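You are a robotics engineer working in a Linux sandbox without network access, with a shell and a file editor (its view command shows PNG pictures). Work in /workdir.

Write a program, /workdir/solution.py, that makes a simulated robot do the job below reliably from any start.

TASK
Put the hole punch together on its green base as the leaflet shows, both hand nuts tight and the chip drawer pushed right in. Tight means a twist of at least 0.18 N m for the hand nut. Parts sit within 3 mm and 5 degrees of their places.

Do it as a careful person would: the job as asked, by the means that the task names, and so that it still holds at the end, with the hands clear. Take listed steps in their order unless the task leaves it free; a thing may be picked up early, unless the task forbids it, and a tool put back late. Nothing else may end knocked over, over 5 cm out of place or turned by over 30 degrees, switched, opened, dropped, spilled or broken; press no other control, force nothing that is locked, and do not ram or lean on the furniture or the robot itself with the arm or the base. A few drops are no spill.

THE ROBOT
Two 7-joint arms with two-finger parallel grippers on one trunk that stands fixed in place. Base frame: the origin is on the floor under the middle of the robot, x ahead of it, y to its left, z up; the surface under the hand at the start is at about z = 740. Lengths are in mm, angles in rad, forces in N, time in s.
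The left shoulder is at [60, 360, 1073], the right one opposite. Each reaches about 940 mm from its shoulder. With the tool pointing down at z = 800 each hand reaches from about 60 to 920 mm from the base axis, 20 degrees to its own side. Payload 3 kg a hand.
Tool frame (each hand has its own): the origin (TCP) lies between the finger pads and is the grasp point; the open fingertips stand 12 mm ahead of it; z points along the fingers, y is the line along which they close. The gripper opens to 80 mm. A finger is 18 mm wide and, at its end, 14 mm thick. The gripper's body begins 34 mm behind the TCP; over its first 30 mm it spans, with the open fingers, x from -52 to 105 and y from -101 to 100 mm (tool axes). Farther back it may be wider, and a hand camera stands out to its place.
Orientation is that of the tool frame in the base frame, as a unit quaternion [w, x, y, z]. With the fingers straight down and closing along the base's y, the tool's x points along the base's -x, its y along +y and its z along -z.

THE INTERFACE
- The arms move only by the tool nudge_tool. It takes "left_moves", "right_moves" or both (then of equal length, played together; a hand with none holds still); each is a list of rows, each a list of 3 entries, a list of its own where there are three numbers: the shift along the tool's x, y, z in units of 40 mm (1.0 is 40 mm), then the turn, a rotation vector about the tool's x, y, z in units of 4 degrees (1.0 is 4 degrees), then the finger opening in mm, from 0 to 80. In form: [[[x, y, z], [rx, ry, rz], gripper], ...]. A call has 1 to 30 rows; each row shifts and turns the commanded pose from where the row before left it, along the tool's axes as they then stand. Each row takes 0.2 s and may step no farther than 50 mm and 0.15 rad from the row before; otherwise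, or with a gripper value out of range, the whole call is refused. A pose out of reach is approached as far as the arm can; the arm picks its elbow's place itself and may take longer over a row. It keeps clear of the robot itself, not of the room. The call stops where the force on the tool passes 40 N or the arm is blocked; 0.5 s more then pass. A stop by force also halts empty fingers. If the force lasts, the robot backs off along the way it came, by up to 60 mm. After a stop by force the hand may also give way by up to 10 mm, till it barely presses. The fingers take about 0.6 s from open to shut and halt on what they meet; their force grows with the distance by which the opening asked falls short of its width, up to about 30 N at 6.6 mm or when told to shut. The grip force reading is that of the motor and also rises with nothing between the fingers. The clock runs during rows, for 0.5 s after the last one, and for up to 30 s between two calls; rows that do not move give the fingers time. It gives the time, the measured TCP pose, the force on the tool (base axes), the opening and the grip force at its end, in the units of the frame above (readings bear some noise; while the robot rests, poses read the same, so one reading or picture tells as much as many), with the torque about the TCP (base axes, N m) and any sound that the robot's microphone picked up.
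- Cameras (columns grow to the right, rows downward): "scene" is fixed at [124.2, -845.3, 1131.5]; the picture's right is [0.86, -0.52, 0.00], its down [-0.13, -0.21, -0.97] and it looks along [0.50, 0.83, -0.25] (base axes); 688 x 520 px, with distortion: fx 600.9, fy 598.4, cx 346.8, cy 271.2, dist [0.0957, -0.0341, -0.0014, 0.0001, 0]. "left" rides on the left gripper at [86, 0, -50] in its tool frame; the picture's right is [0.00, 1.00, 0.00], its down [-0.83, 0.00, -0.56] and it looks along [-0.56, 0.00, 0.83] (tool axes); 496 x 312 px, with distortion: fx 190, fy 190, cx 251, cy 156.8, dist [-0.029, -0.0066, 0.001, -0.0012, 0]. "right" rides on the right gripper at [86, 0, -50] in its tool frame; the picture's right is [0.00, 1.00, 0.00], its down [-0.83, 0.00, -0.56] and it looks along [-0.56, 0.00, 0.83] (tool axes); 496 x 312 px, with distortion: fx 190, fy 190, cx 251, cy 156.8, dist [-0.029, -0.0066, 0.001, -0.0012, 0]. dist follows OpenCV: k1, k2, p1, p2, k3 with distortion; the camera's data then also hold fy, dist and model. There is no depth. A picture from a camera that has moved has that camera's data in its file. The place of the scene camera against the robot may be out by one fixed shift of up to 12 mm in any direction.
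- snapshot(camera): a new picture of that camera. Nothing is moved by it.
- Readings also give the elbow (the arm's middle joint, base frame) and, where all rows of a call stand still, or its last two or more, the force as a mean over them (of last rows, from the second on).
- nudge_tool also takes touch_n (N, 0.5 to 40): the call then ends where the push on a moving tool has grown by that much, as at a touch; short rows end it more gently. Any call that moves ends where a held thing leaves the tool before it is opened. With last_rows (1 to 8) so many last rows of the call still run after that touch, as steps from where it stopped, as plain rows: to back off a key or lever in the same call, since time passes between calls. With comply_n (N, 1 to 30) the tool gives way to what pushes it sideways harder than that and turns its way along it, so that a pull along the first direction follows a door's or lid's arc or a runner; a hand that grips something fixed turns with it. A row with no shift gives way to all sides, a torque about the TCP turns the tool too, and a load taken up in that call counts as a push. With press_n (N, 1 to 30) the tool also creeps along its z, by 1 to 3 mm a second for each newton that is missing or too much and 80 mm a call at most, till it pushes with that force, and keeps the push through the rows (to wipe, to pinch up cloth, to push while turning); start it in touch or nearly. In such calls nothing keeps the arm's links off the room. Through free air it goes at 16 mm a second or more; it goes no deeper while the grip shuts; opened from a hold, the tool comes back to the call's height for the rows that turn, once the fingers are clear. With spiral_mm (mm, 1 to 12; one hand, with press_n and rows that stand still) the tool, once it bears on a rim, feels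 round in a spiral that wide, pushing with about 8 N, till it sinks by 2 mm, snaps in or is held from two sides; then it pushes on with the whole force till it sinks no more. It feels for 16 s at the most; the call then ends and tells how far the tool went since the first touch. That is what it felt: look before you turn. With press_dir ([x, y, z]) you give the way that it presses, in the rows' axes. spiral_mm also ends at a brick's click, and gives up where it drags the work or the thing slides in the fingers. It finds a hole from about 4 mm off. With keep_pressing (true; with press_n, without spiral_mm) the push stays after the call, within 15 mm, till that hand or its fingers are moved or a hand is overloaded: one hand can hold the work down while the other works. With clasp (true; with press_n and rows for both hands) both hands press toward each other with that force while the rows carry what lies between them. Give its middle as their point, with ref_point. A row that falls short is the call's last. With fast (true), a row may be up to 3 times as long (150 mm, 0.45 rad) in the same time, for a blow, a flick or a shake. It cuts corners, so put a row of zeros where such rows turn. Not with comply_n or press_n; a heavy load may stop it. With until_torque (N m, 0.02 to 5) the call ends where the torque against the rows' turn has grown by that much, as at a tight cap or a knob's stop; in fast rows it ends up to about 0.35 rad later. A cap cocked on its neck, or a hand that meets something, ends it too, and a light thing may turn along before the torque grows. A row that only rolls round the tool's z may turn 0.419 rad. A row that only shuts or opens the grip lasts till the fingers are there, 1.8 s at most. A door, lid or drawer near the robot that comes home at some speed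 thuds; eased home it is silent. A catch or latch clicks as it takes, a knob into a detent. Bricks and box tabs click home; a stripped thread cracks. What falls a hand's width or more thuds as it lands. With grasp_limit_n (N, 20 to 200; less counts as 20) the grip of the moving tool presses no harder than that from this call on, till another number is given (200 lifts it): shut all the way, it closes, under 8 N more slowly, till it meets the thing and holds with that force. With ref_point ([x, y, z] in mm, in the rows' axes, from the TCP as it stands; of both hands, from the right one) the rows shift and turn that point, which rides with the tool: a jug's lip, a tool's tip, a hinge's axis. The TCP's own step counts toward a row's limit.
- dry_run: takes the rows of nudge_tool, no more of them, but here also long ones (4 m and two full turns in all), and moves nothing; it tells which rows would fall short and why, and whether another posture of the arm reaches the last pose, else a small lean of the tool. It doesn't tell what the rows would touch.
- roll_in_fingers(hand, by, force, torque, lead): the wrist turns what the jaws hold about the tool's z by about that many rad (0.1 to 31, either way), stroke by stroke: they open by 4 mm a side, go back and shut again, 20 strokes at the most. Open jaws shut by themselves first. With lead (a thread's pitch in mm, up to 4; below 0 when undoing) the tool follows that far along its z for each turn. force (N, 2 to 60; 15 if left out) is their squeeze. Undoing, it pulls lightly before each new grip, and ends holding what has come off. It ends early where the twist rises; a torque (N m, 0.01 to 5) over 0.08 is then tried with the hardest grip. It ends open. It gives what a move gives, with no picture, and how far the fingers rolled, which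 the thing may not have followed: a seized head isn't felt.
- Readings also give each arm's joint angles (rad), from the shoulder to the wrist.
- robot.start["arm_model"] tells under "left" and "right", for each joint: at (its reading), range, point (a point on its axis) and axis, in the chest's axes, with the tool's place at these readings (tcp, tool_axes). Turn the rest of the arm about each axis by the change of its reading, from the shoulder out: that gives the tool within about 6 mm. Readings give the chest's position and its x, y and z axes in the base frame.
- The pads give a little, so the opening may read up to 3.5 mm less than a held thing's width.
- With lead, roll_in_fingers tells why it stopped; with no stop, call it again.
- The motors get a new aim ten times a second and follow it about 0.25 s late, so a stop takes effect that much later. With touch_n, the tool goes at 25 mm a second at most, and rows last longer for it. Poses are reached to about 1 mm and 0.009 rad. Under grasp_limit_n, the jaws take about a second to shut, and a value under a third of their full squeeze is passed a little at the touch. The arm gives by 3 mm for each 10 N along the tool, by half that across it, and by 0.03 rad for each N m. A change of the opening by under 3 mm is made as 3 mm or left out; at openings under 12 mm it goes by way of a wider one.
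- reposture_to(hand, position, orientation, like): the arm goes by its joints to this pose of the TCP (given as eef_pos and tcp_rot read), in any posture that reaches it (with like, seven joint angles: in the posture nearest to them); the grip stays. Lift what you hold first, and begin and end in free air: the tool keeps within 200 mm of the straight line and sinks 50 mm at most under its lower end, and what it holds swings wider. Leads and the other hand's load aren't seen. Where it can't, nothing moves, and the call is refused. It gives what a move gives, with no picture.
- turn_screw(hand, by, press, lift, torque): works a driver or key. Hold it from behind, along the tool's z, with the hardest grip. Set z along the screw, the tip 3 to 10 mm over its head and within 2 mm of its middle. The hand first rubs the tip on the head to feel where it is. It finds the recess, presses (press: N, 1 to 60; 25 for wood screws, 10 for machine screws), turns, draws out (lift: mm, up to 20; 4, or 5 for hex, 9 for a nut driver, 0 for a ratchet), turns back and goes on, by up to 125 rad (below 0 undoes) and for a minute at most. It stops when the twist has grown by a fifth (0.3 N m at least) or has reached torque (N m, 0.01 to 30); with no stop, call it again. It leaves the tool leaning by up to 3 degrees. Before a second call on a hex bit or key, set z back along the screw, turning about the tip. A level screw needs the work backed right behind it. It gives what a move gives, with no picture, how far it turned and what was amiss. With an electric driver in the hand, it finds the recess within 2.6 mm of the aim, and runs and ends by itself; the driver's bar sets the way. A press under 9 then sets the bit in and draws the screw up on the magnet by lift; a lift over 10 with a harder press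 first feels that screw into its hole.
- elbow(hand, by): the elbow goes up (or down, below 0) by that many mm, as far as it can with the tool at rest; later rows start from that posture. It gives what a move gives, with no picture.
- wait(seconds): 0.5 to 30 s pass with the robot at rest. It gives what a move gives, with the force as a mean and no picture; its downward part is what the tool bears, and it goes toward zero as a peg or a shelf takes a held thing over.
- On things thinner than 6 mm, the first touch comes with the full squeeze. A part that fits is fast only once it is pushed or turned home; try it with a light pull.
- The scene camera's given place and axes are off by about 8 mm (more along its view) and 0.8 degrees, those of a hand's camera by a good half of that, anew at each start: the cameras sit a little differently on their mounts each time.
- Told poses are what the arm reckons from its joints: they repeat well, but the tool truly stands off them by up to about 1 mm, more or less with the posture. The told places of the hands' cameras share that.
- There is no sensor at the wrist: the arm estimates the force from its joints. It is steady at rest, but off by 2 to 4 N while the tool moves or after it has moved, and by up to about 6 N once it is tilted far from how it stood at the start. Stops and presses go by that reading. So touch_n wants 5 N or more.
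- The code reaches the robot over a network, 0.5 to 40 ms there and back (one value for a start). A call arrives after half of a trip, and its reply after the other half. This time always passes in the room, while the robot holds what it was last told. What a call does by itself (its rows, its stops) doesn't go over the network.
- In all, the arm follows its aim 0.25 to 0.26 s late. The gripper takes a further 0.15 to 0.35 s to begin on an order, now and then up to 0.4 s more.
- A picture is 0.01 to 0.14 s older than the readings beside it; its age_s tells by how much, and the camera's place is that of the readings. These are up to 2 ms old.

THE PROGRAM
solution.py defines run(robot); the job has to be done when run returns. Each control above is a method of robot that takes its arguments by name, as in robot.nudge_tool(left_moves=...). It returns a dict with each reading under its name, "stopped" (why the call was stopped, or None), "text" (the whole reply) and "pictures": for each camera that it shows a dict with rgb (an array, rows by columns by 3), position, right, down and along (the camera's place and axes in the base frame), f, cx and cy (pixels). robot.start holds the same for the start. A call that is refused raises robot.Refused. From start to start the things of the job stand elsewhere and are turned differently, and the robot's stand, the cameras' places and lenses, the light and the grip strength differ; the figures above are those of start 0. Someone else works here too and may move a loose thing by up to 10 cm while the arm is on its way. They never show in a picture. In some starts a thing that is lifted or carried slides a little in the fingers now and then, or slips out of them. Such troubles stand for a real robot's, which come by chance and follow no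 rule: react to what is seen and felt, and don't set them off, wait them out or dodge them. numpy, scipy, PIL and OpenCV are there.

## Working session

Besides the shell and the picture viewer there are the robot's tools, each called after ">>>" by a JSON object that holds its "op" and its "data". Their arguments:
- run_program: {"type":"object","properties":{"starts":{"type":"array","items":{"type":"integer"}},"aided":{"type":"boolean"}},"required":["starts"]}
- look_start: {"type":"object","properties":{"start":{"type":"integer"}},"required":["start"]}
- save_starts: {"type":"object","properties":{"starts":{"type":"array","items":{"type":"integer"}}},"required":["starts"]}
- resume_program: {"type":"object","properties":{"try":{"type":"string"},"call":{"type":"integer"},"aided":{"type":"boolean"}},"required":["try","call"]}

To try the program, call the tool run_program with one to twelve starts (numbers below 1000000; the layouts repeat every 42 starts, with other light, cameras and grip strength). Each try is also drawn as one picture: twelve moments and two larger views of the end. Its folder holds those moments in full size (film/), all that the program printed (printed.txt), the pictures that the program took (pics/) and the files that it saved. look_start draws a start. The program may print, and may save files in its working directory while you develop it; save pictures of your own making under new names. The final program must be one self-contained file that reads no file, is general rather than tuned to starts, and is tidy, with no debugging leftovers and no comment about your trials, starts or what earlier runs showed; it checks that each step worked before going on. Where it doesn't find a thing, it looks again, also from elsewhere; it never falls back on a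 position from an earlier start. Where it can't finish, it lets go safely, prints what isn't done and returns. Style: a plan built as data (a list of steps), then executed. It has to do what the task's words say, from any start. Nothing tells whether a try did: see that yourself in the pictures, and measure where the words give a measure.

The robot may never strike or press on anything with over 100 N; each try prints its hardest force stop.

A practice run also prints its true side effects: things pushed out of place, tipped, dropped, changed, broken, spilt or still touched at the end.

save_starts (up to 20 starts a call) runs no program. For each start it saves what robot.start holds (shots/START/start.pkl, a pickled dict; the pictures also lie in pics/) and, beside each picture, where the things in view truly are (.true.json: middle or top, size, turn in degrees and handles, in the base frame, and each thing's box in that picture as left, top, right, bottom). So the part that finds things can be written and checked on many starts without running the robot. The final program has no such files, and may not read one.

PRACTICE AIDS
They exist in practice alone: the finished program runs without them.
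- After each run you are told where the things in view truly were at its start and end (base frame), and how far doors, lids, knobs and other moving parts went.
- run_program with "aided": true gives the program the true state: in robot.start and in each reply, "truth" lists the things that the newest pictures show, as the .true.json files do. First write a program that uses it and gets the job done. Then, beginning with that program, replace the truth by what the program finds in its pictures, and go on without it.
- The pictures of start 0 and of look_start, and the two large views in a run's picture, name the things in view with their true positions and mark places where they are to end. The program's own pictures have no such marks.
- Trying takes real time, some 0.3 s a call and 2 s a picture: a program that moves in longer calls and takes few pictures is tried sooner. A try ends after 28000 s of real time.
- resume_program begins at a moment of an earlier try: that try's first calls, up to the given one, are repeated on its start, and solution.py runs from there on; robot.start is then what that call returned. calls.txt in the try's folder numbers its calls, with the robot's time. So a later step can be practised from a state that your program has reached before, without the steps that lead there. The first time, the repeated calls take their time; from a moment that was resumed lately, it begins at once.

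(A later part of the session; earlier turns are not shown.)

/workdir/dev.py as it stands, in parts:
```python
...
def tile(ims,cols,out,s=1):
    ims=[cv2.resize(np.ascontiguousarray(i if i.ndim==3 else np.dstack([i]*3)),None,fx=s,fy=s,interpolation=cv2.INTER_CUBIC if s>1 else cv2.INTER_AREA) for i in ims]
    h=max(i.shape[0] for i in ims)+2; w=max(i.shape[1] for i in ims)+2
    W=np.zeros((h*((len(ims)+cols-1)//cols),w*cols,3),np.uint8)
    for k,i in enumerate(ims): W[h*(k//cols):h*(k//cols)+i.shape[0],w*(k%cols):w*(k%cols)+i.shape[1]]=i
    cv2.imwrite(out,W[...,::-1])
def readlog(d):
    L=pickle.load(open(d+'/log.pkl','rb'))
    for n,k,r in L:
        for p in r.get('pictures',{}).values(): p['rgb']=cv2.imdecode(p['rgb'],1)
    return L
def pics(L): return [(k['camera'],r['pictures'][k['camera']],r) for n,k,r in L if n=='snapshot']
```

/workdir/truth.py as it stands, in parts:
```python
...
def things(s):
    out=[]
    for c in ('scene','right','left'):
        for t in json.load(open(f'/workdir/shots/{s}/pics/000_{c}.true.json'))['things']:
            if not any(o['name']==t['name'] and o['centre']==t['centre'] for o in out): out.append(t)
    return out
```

```bash
cd /workdir && ls && wc -l src/*.py
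```

```text
_sol.py
ba.py
ba0.pkl
ba1.pkl
ba2.py
c1.py
crop.py
dev.py
e1.py
e10.py
e11.py
e12.py
e13.py
e14.py
e2.py
e3.py
e4.py
e5.py
e6.py
e7.py
e8.py
e9.py
mont.py
orth.py
pics
rec.py
runs
shots
solution.py
src
start0
t.py
t2.py
truth.py
v
xlib.py
   17 src/00_head.py
   60 src/10_geometry.py
   95 src/20_arm.py
   43 src/30_camera.py
   54 src/35_hand.py
  269 total
```

```bash
cd /workdir && cat src/*.py && cat dev.py truth.py rec.py c1.py
```

```text
"""Puts the four-hole punch together on its green base, in the order of the leaflet.

Lengths are in mm and angles in degrees unless named otherwise. A pose is a 4 x 4 matrix.
The frame of a part has z up as the part sits in the punch, x along the row of pins and y
toward the back of the punch.
"""
import itertools
from dataclasses import dataclass, field

import cv2
import numpy as np
from scipy import ndimage
from scipy.spatial.transform import Rotation

X, Y, Z = np.eye(3)
SIDES = ("left", "right")
TABLE = 740.0


# ---------------------------------------------------------------- poses

def shift(x=0.0, y=0.0, z=0.0):
    pose = np.eye(4)
    pose[:3, 3] = x, y, z
    return pose


def spin(axis, degrees=1.0):
    """The rotation by the vector axis * degrees."""
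    pose = np.eye(4)
    pose[:3, :3] = cv2.Rodrigues(np.radians(np.asarray(axis, float) * degrees))[0]
    return pose


def placed(pose, position):
    return np.c_[pose[:, :3], [*position, 1.0]]


def inverse(pose):
    return np.linalg.inv(pose)


def apply(pose, points):
    return np.asarray(points) @ pose[:3, :3].T + pose[:3, 3]


def unit(vectors):
    return vectors / np.maximum(np.linalg.norm(vectors, axis=-1, keepdims=True), 1e-9)


def turn_vector(pose):
    return Rotation.from_matrix(pose[..., :3, :3]).as_rotvec(degrees=True)


def angle_between(a, b):
    return np.degrees(np.arccos(np.clip(unit(a) @ unit(b), -1, 1)))


def distance(a, b):
    return np.linalg.norm(a[:3, 3] - b[:3, 3])


def bearing(vector):
    return np.degrees(np.arctan2(vector[1], vector[0]))


def wrapped(degrees):
    return (degrees + 180) % 360 - 180


def swing(start, end):
    """The shortest rotation that takes one direction to another."""
    axis = np.cross(start, end)
    return spin(unit(axis) if np.linalg.norm(axis) > 1e-9 else X, angle_between(start, end))


DOWN = spin(Y, 180)


# ---------------------------------------------------------------- arms

class Kinematics:
    """Forward and inverse kinematics of one arm, for many postures at once."""

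    def __init__(self, model, chest):
        self.rest = np.array(model["at"])
        self.low, self.high = np.array(model["range"]).T
        self.points = apply(chest, model["point"])
        self.axes = unit(np.array(model["axis"]) @ chest[:3, :3].T)
        self.skews = np.array([np.cross(np.eye(3), axis) for axis in self.axes])
        self.tool = chest @ pose_of(model["tcp"], model["tool_axes"])
        self.shoulder = self.points[0]

    def forward(self, joints):
        """The tool's poses, and a point on and the direction of each joint's axis."""
        angles = (joints - self.rest)[..., None, None]
        turns = np.eye(3) + np.sin(angles) * self.skews + (1 - np.cos(angles)) * (self.skews @ self.skews)
        links = np.tile(np.eye(4), (len(joints), 7, 1, 1))
        links[..., :3, :3] = turns
        links[..., :3, 3] = self.points - (turns @ self.points[..., None])[..., 0]
        for i in range(1, 7):
            links[:, i] = links[:, i - 1] @ links[:, i]
        rotations = links[..., :3, :3]
        points = (rotations @ self.points[..., None])[..., 0] + links[..., :3, 3]
        return links[:, 6] @ self.tool, points, (rotations @ self.axes[..., None])[..., 0]

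    def converge(self, targets, joints, steps, upright=0.0):
        """Damped least squares; 'upright' draws the elbow into the arm's vertical plane."""
        for step in range(steps + 1):
            tools, points, axes = self.forward(joints)
            offset = (targets[:, :3, 3] - tools[:, :3, 3]) / 400
            twist = np.radians(turn_vector(targets[:, :3, :3] @ tools[:, :3, :3].transpose(0, 2, 1)))
            error = np.c_[offset, twist]
            if step == steps:
                break
            jacobian = np.concatenate([np.cross(axes, tools[:, None, :3, 3] - points) / 400, axes], axis=2)
            solver = jacobian @ np.linalg.inv(jacobian.transpose(0, 2, 1) @ jacobian + 4e-4 * np.eye(6))
            change = (solver @ error[..., None])[..., 0]
            if upright and step < steps - 6:
                pull = -upright * joints * [0, 0, 1, 0, 0.5, 0, 0]
                change += pull - (solver @ (pull[:, None] @ jacobian).transpose(0, 2, 1))[..., 0]
            change /= np.maximum(1, np.abs(change).max(axis=1, keepdims=True) / 0.4)
            joints = np.clip(joints + change, self.low, self.high)
        return joints, np.linalg.norm(error, axis=1) < 0.003

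    def postures(self, targets):
        """Elbow-up postures for these poses, and how much room each leaves at the joints."""
        seeds = np.tile(self.rest, (len(targets), 1))
        sweep = [bearing(t[:3, 3] - self.shoulder) - bearing(self.tool[:3, 3] - self.shoulder) for t in targets]
        roll = [heading(t) - heading(self.tool) - s for t, s in zip(targets, sweep)]
        seeds[:, 0] += np.radians(sweep) * np.sign(self.axes[0, 2])
        seeds[:, 6] += np.radians(roll) * np.sign(self.axes[6, 2])
        middle = (self.low[6] + self.high[6]) / 2
        seeds[:, 6] = middle + np.radians(wrapped(np.degrees(seeds[:, 6] - middle)))
        joints, reached = self.converge(targets, np.clip(seeds, self.low, self.high), 24, upright=0.3)
        return joints, np.where(reached, self.room(joints), -1.0)

    def room(self, joints):
        """The least angle in rad to a joint's end or to the stretched elbow."""
        ends = np.minimum(joints - self.low, self.high - joints).min(axis=1)
        return np.minimum(ends, joints[:, 3] - 0.55)

    def track(self, joints, path):
        """The postures that the arm passes along a path, or None where it would fall short."""
        passed = [np.array([joints])]
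        for pose in path:
            joints, reached = self.converge(pose[None], passed[-1], 4)
            if not reached[0]:
                return None
            passed.append(joints)
        return np.concatenate(passed[1:])


def pose_of(position, axes):
    pose = shift(*position)
    pose[:3, :3] = Rotation.from_matrix(np.transpose(axes)).as_matrix()
    return pose


def heading(tool):
    """The tool's turn about the vertical, counted from DOWN, with its lean taken out."""
    return bearing((swing(tool[:3, 2], -Z) @ tool)[:3, 0] * -1)


def interpolate(start, end, stride, winding=0):
    """Poses on the straight way from start to end; winding adds whole turns about the vertical."""
    leans = [turn_vector(swing(-Z, pose[:3, 2])) for pose in (start, end)]
    roll = wrapped(heading(end) - heading(start)) + 360 * winding
    turning = np.hypot(roll, np.linalg.norm(leans[1] - leans[0]))
    count = int(max(1, np.ceil(distance(start, end) / stride), np.ceil(turning / 7.0)))
    return [placed(spin(leans[0] + t * (leans[1] - leans[0])) @ spin(Z, heading(start) + t * roll) @ DOWN,
                   start[:3, 3] + t * (end[:3, 3] - start[:3, 3])) for t in np.arange(1, count + 1) / count]


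# ---------------------------------------------------------------- pictures

CAMERA = pose_of([86, 0, -50], [[0, 1, 0], [-0.8264, 0, -0.5631], [-0.5631, 0, 0.8264]])


class View:
    """One picture of a hand camera, with the pose of the tool that took it."""

    def __init__(self, picture, hand):
        self.hand, self.width = hand, hand.width
        self.rgb = picture["rgb"]
        self.tool = pose_of(picture["position"], [picture[k] for k in ("right", "down", "along")]) @ inverse(CAMERA)
        self.lens = np.array([[picture["f"], 0, picture["cx"]],
                              [0, picture.get("fy", picture["f"]), picture["cy"]], [0, 0, 1]])
        self.distortion = np.array(picture["dist"], float)

    @property
    def camera(self):
        return self.tool @ self.hand.mount

    def project(self, points):
        """The pixels of points in the base frame, and which of them are in the picture."""
        local = apply(inverse(self.camera), points)
        depth = np.maximum(local[..., 2], 1e-3)
        x, y = local[..., 0] / depth, local[..., 1] / depth
        k1, k2, p1, p2 = self.distortion[:4]
        r2 = np.minimum(x * x + y * y, 4.0)
        radial = 1 + k1 * r2 + k2 * r2 * r2
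        column = self.lens[0, 0] * (x * radial + 2 * p1 * x * y + p2 * (r2 + 2 * x * x)) + self.lens[0, 2]
        row = self.lens[1, 1] * (y * radial + 2 * p2 * x * y + p1 * (r2 + 2 * y * y)) + self.lens[1, 2]
        rows, columns = self.rgb.shape[:2]
        inside = (r2 < 4) & (column > 3) & (column < columns - 4) & (row > 3) & (row < rows - 4)
        return np.stack([column, row], axis=-1), inside

    def rays(self, pixels):
        flat = cv2.undistortPoints(np.reshape(pixels, (-1, 1, 2)).astype(float), self.lens, self.distortion)[:, 0]
        return unit(np.c_[flat, np.ones(len(flat))] @ self.camera[:3, :3].T)

    def at_height(self, pixels, height):
        rays, eye = self.rays(pixels), self.camera[:3, 3]
        return eye + rays * ((height - eye[2]) / np.minimum(rays[:, 2], -1e-3))[:, None]


# ---------------------------------------------------------------- hands

class Hand:
    """One arm with its gripper and camera."""

    def __init__(self, robot, side):
        start = robot.start
        self.robot, self.side = robot, side
        self.arm = Kinematics(start["arm_model"][side], pose_of(start["chest position"], start["chest axes"]))
        self.mount = CAMERA
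        self.opening = 80.0
        self.read(start)

    def read(self, reply):
        w, x, y, z = reply[self.side + "_tcp_rot"]
        self.pose = pose_of(reply[self.side + "_eef_pos"], Rotation.from_quat([x, y, z, w]).as_matrix().T)
        self.joints = np.array(reply[self.side + "_joint angles"])
        self.width = reply[self.side + "_width"]
        self.force = np.array(reply[self.side + "_wrist_force"])
        self.torque = np.array(reply[self.side + "_ft_torque"])
        self.stopped = reply["stopped"]

    def follow(self, path, **options):
        """Runs through these poses, one row each; tells whether nothing stopped the hand."""
        steps = [inverse(a) @ b for a, b in zip([self.pose, *path], path)]
        rows = [[(s[:3, 3] / 40).tolist(), (turn_vector(s) / 4).tolist(), float(self.opening)] for s in steps]
        for first in range(0, len(rows), 30):
            self.read(self.robot.nudge_tool(**{self.side + "_moves": rows[first:first + 30]}, **options))
            if self.stopped:
                return False
        return True

    def slide(self, target, stride=40.0, **options):
        return self.follow(interpolate(self.pose, target, stride), **options)

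    def grip(self, opening):
        self.opening = opening
        self.follow([self.pose])

    def reposture(self, target, joints):
        x, y, z, w = Rotation.from_matrix(target[:3, :3]).as_quat()
        try:
            self.read(self.robot.reposture_to(hand=self.side, position=target[:3, 3].tolist(),
                                              orientation=[w, x, y, z], like=joints.tolist()))
        except self.robot.Refused:
            return False
        return not self.stopped

    def look(self):
        view = View(self.robot.snapshot(camera=self.side)["pictures"][self.side], self)
        self.pose = view.tool
        return view
import glob,pickle,numpy as np,cv2,time,types
np.set_printoptions(precision=2,suppress=True,linewidth=220)
def load(upto='99'):
    m=types.ModuleType('sol'); import sys; sys.modules['sol']=m
    src=''.join(open(f).read() for f in sorted(glob.glob('/workdir/src/*.py')) if f.split('/')[-1][:2]<=upto)
    open('/workdir/_sol.py','w').write(src)
    exec(compile(src,'/workdir/_sol.py','exec'),m.__dict__); return m
def tile(ims,cols,out,s=1):
    ims=[cv2.resize(np.ascontiguousarray(i if i.ndim==3 else np.dstack([i]*3)),None,fx=s,fy=s,interpolation=cv2.INTER_CUBIC if s>1 else cv2.INTER_AREA) for i in ims]
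    h=max(i.shape[0] for i in ims)+2; w=max(i.shape[1] for i in ims)+2
    W=np.zeros((h*((len(ims)+cols-1)//cols),w*cols,3),np.uint8)
    for k,i in enumerate(ims): W[h*(k//cols):h*(k//cols)+i.shape[0],w*(k%cols):w*(k%cols)+i.shape[1]]=i
    cv2.imwrite(out,W[...,::-1])
def readlog(d):
    L=pickle.load(open(d+'/log.pkl','rb'))
    for n,k,r in L:
        for p in r.get('pictures',{}).values(): p['rgb']=cv2.imdecode(p['rgb'],1)
    return L
def pics(L): return [(k['camera'],r['pictures'][k['camera']],r) for n,k,r in L if n=='snapshot']
import json,glob,numpy as np
def things(s):
    out=[]
    for c in ('scene','right','left'):
        for t in json.load(open(f'/workdir/shots/{s}/pics/000_{c}.true.json'))['things']:
            if not any(o['name']==t['name'] and o['centre']==t['centre'] for o in out): out.append(t)
    return out


import pickle as _pk, time as _tm
class _Rec:
    def __init__(s,r): s.r=r; s.start=r.start; s.Refused=r.Refused; s.log=[('start',{},s._pack(r.start))]; s.t=_tm.time()
    def _pack(s,r):
        r={k:v for k,v in r.items() if k!='text' or 'time' not in r}
        if 'pictures' in r: r['pictures']={c:{**p,'rgb':cv2.imencode('.png',p['rgb'])[1]} for c,p in r['pictures'].items()}
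        return r
    def __getattr__(s,n):
        def f(**k):
            t=_tm.time()
            try: r=getattr(s.r,n)(**k)
            except s.Refused as e: print('REFUSED',n,str(e)[:200]); s.log.append((n,k,{'refused':str(e)})); raise
            s.log.append((n,k,{**s._pack(r),'real':_tm.time()-t})); return r
        return f
_run=run
def run(robot):
    r=_Rec(robot)
    try: _run(r)
    finally: _pk.dump(r.log,open('log.pkl','wb')); print('real %.0f s, in calls %.0f s'%(_tm.time()-r.t,sum(l[2].get('real',0) for l in r.log)))

def run(robot):
    H={s:Hand(robot,s) for s in SIDES}; P=[]
    for c in SIDES:
        v=View(robot.start['pictures'][c],H[c])
        g=np.log(v.rgb.astype(np.float32)+8); m=((g[...,1]-g[...,0]>.07)&(g[...,1]-g[...,2]>-0.02)).astype(np.uint8)
        n,lab,st,_=cv2.connectedComponentsWithStats(m)
        if n>1:
            i=1+st[1:,4].argmax(); P.append((st[i,4],np.median(v.at_height(np.argwhere(lab==i)[:,::-1],762),0)))
    c=max(P,key=lambda a:a[0])[1]; c[2]=740
    VIEWS={'right':[(20,-200,220,0,20),(0,-100,170,0,-15),(100,0,190,80,5),(20,110,220,170,22),(300,30,230,90,15),(250,-200,220,0,20),(430,-170,250,0,20),(330,60,240,-60,10)],
           'left':[(-20,-200,220,0,20),(0,-100,170,0,-15),(-100,0,190,-80,5),(-20,110,220,-170,22),(-300,30,230,-90,15),(-250,-200,230,0,15),(-200,0,240,60,10)]}
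    for s,o in (('right','left'),('left','right')):
        h=H[s]; sg=1 if o=='left' else -1
        H[o].slide(shift(380,sg*480,1080)@DOWN)
        for u,v,z,yaw,lean in VIEWS[s]:
            T=placed(spin(Z,yaw)@spin(Y,lean)@DOWN,c+[v,-u,z])@shift(-86,0,50)
            d=unit((h.arm.shoulder-T[:3,3])*[1,1,0])
            C=np.array([shift(*(d*k))@T for k in range(0,300,15)]); q,r=h.arm.postures(C)
            if r.max()<.12: print('no',s,u,v); continue
            k=np.argmax(r>.12)
            for w in (0,1,-1):
                path=interpolate(h.pose,C[k],45,w)
                if h.arm.track(h.joints,path) is not None: h.follow(path+path[-1:]); break
            else: print('rep',s,u,v,h.reposture(C[k],q[k]))
            h.look()
            if k or distance(h.pose,C[k])>5: print(s,u,v,'pulled',k*15,'err',round(distance(h.pose,C[k])),h.stopped)
```

```bash
cd /workdir && cat > t.py <<'E'
import dev,sys,glob
s=int(sys.argv[1])
d=glob.glob(f'runs/*_start{4200+s}')[0]
L=dev.readlog(d)
ims=[p['rgb'] for c,p,r in dev.pics(L)]
dev.tile(ims,4,'v/a.png',1)
from truth import things
for t in things(s): print(t['name'],t['centre'],t.get('size'),{k:v for k,v in t.items() if k not in('name','centre','size','box')})
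print(L[0][2].keys())
E
python t.py 0
```

```text
die plate [673.0, 255.0, 751.0] [180.0, 44.0, 6.0] {'yaw': -4.0, 'tilt': 0, 'foot_top_z': [748.0, 754.0]}
guide block [654.0, 386.0, 781.0] [180.0, 44.0, 70.0] {'yaw': 42.0, 'tilt': 4, 'foot_top_z': [740.0, 822.0]}
brass spacer [614.0, -161.0, 758.0] [20.0, 20.0, 5.0] {'yaw': -90.0, 'tilt': 0, 'foot_top_z': [756.0, 761.0]}
brass spacer [658.0, -161.0, 758.0] [20.0, 20.0, 5.0] {'yaw': -90.0, 'tilt': 0, 'foot_top_z': [756.0, 761.0]}
return spring [501.0, -85.0, 753.0] [12.0, 12.0, 26.0] {'yaw': 124.0, 'tilt': 0, 'foot_top_z': [740.0, 766.0]}
punch pin [510.0, -4.0, 745.0] [14.0, 14.0, 49.0] {'yaw': -114.0, 'tilt': 84, 'foot_top_z': [734.0, 756.0]}
return spring [801.0, -190.0, 753.0] [12.0, 12.0, 26.0] {'yaw': 37.0, 'tilt': 0, 'foot_top_z': [740.0, 766.0]}
punch pin [752.0, 174.0, 745.0] [14.0, 14.0, 49.0] {'yaw': 28.0, 'tilt': 84, 'foot_top_z': [733.0, 758.0]}
return spring [768.0, 191.0, 753.0] [12.0, 12.0, 26.0] {'yaw': 27.0, 'tilt': 0, 'foot_top_z': [740.0, 766.0]}
punch pin [437.0, -35.0, 745.0] [14.0, 14.0, 49.0] {'yaw': 93.0, 'tilt': 84, 'foot_top_z': [736.0, 755.0]}
return spring [544.0, -119.0, 753.0] [12.0, 12.0, 26.0] {'yaw': 23.0, 'tilt': 0, 'foot_top_z': [740.0, 766.0]}
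press bar [541.0, 89.0, 759.0] [124.0, 49.0, 38.0] {'yaw': 10.0, 'tilt': 0, 'foot_top_z': [740.0, 778.0]}
chip drawer [799.0, -329.0, 748.0] [128.0, 94.0, 16.0] {'yaw': -6.0, 'tilt': 0, 'foot_top_z': [740.0, 756.0]}
hand nut [763.0, -173.0, 756.0] [30.0, 29.0, 16.0] {'yaw': -101.0, 'tilt': 0, 'foot_top_z': [748.0, 764.0]}
hand nut [801.0, -56.0, 748.0] [30.0, 29.0, 16.0] {'yaw': -105.0, 'tilt': 0, 'foot_top_z': [740.0, 756.0]}
slat rest [676.0, 293.0, 744.0] [122.0, 136.0, 8.0] {'yaw': -4.0, 'tilt': 0, 'foot_top_z': [740.0, 748.0]}
dict_keys(['stopped', 'time', 'left_eef_pos', 'left_tcp_rot', 'left_wrist_force', 'left_ft_torque', 'left_width', 'left_grip_force', 'left_joint angles', 'left_elbow', 'right_eef_pos', 'right_tcp_rot', 'right_wrist_force', 'right_ft_torque', 'right_width', 'right_grip_force', 'right_joint angles', 'right_elbow', 'chest position', 'chest axes', 'truth', 'pictures', 'arm_model'])
```

View /workdir/v/a.png

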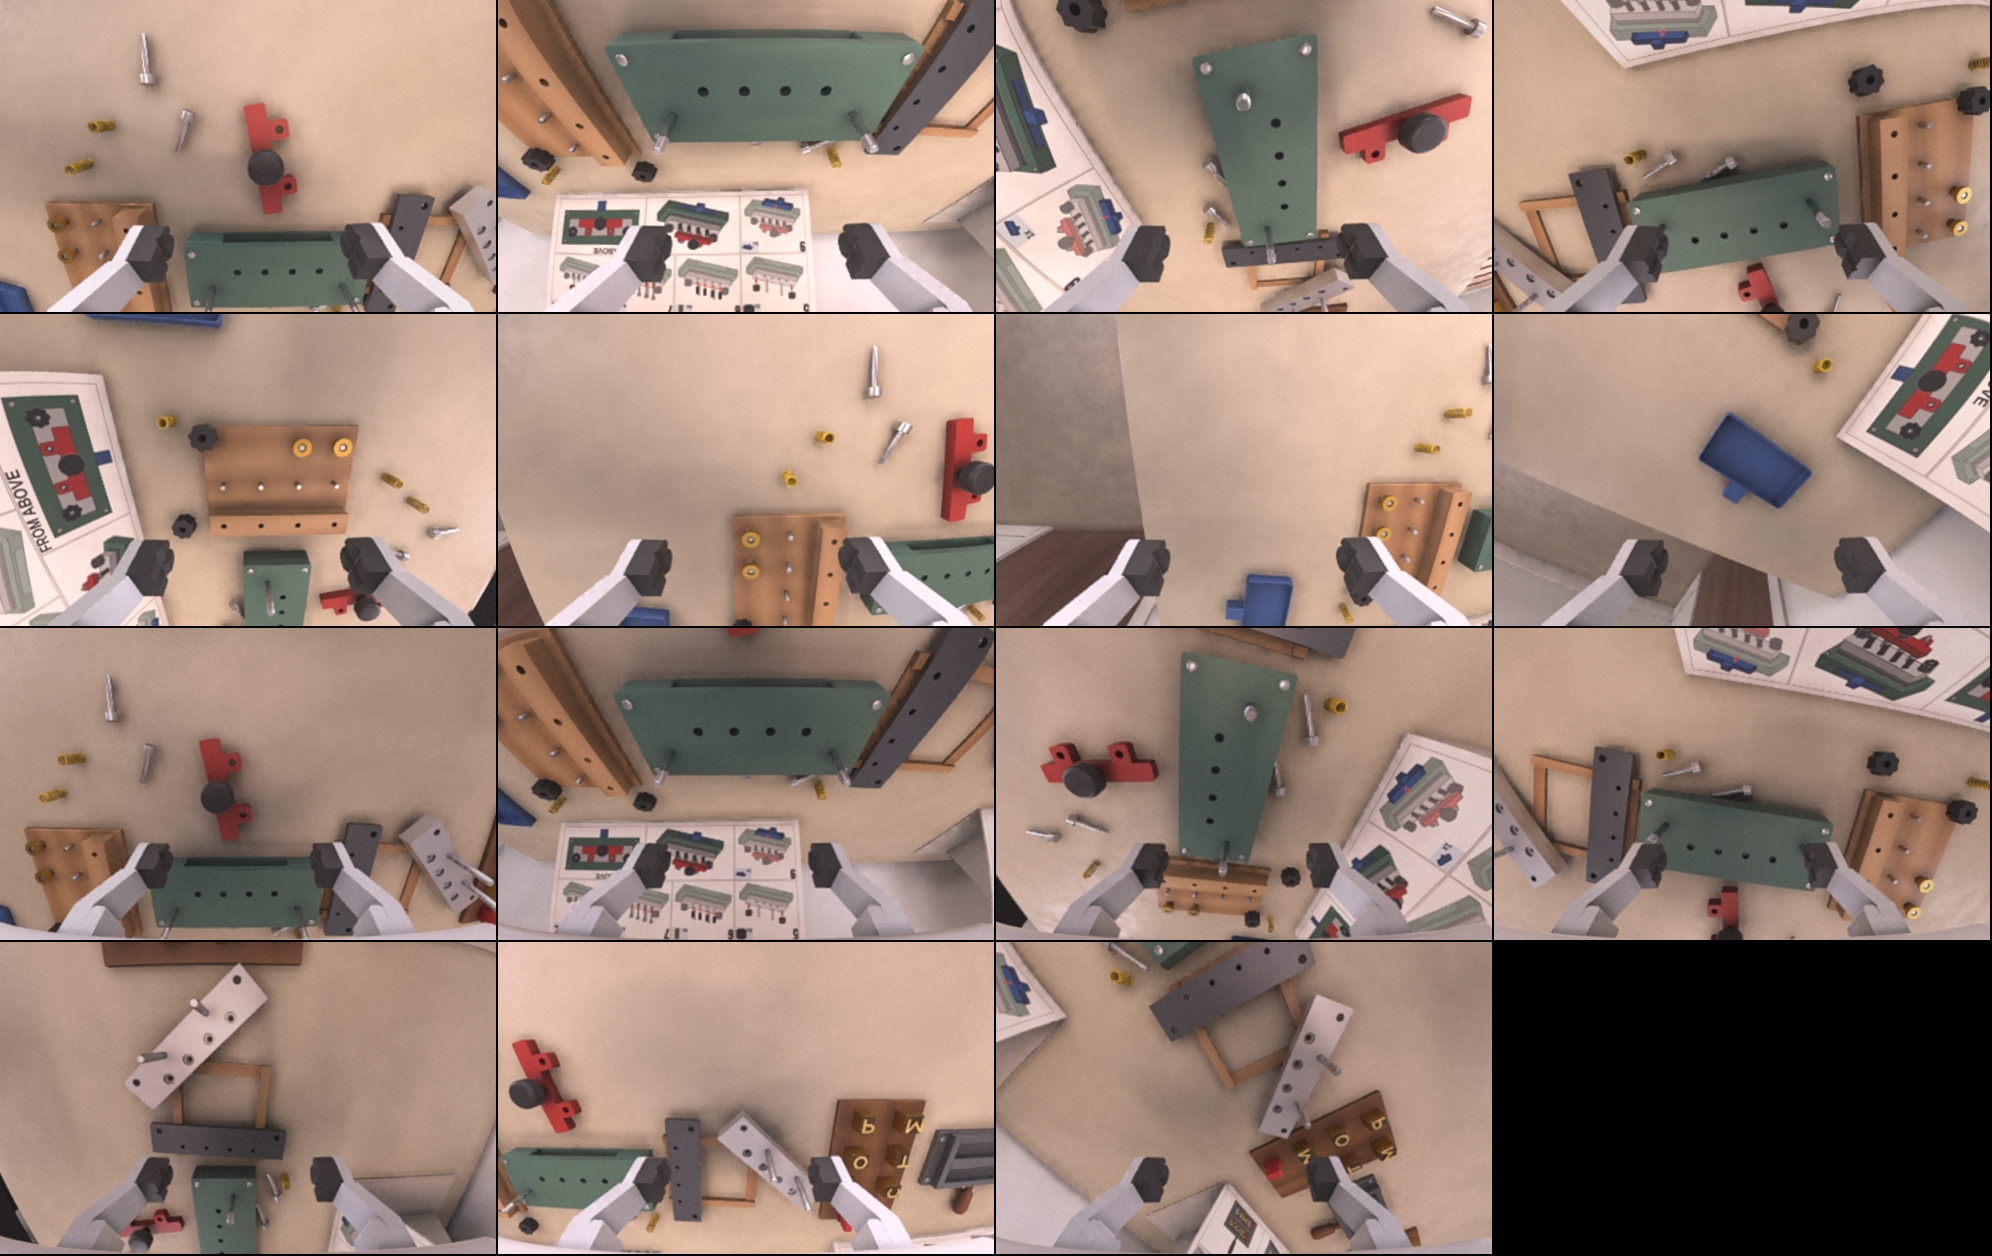

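```bash
cd /workdir && cat > t2.py <<'E'
import dev,sys,glob
ims=[]
for s in range(42):
    d=glob.glob(f'runs/*_start{4200+s}')[0]
    L=dev.readlog(d)
    P=dev.pics(L)
    ims.append(P[3 if s%2==0 else 11][1]['rgb'] if len(P)==15 else P[3][1]['rgb'])
    if len(P)!=15: print(s,len(P))
dev.tile(ims,6,'v/a.png',0.66)
E
python t2.py
```

```text
(no output)
```

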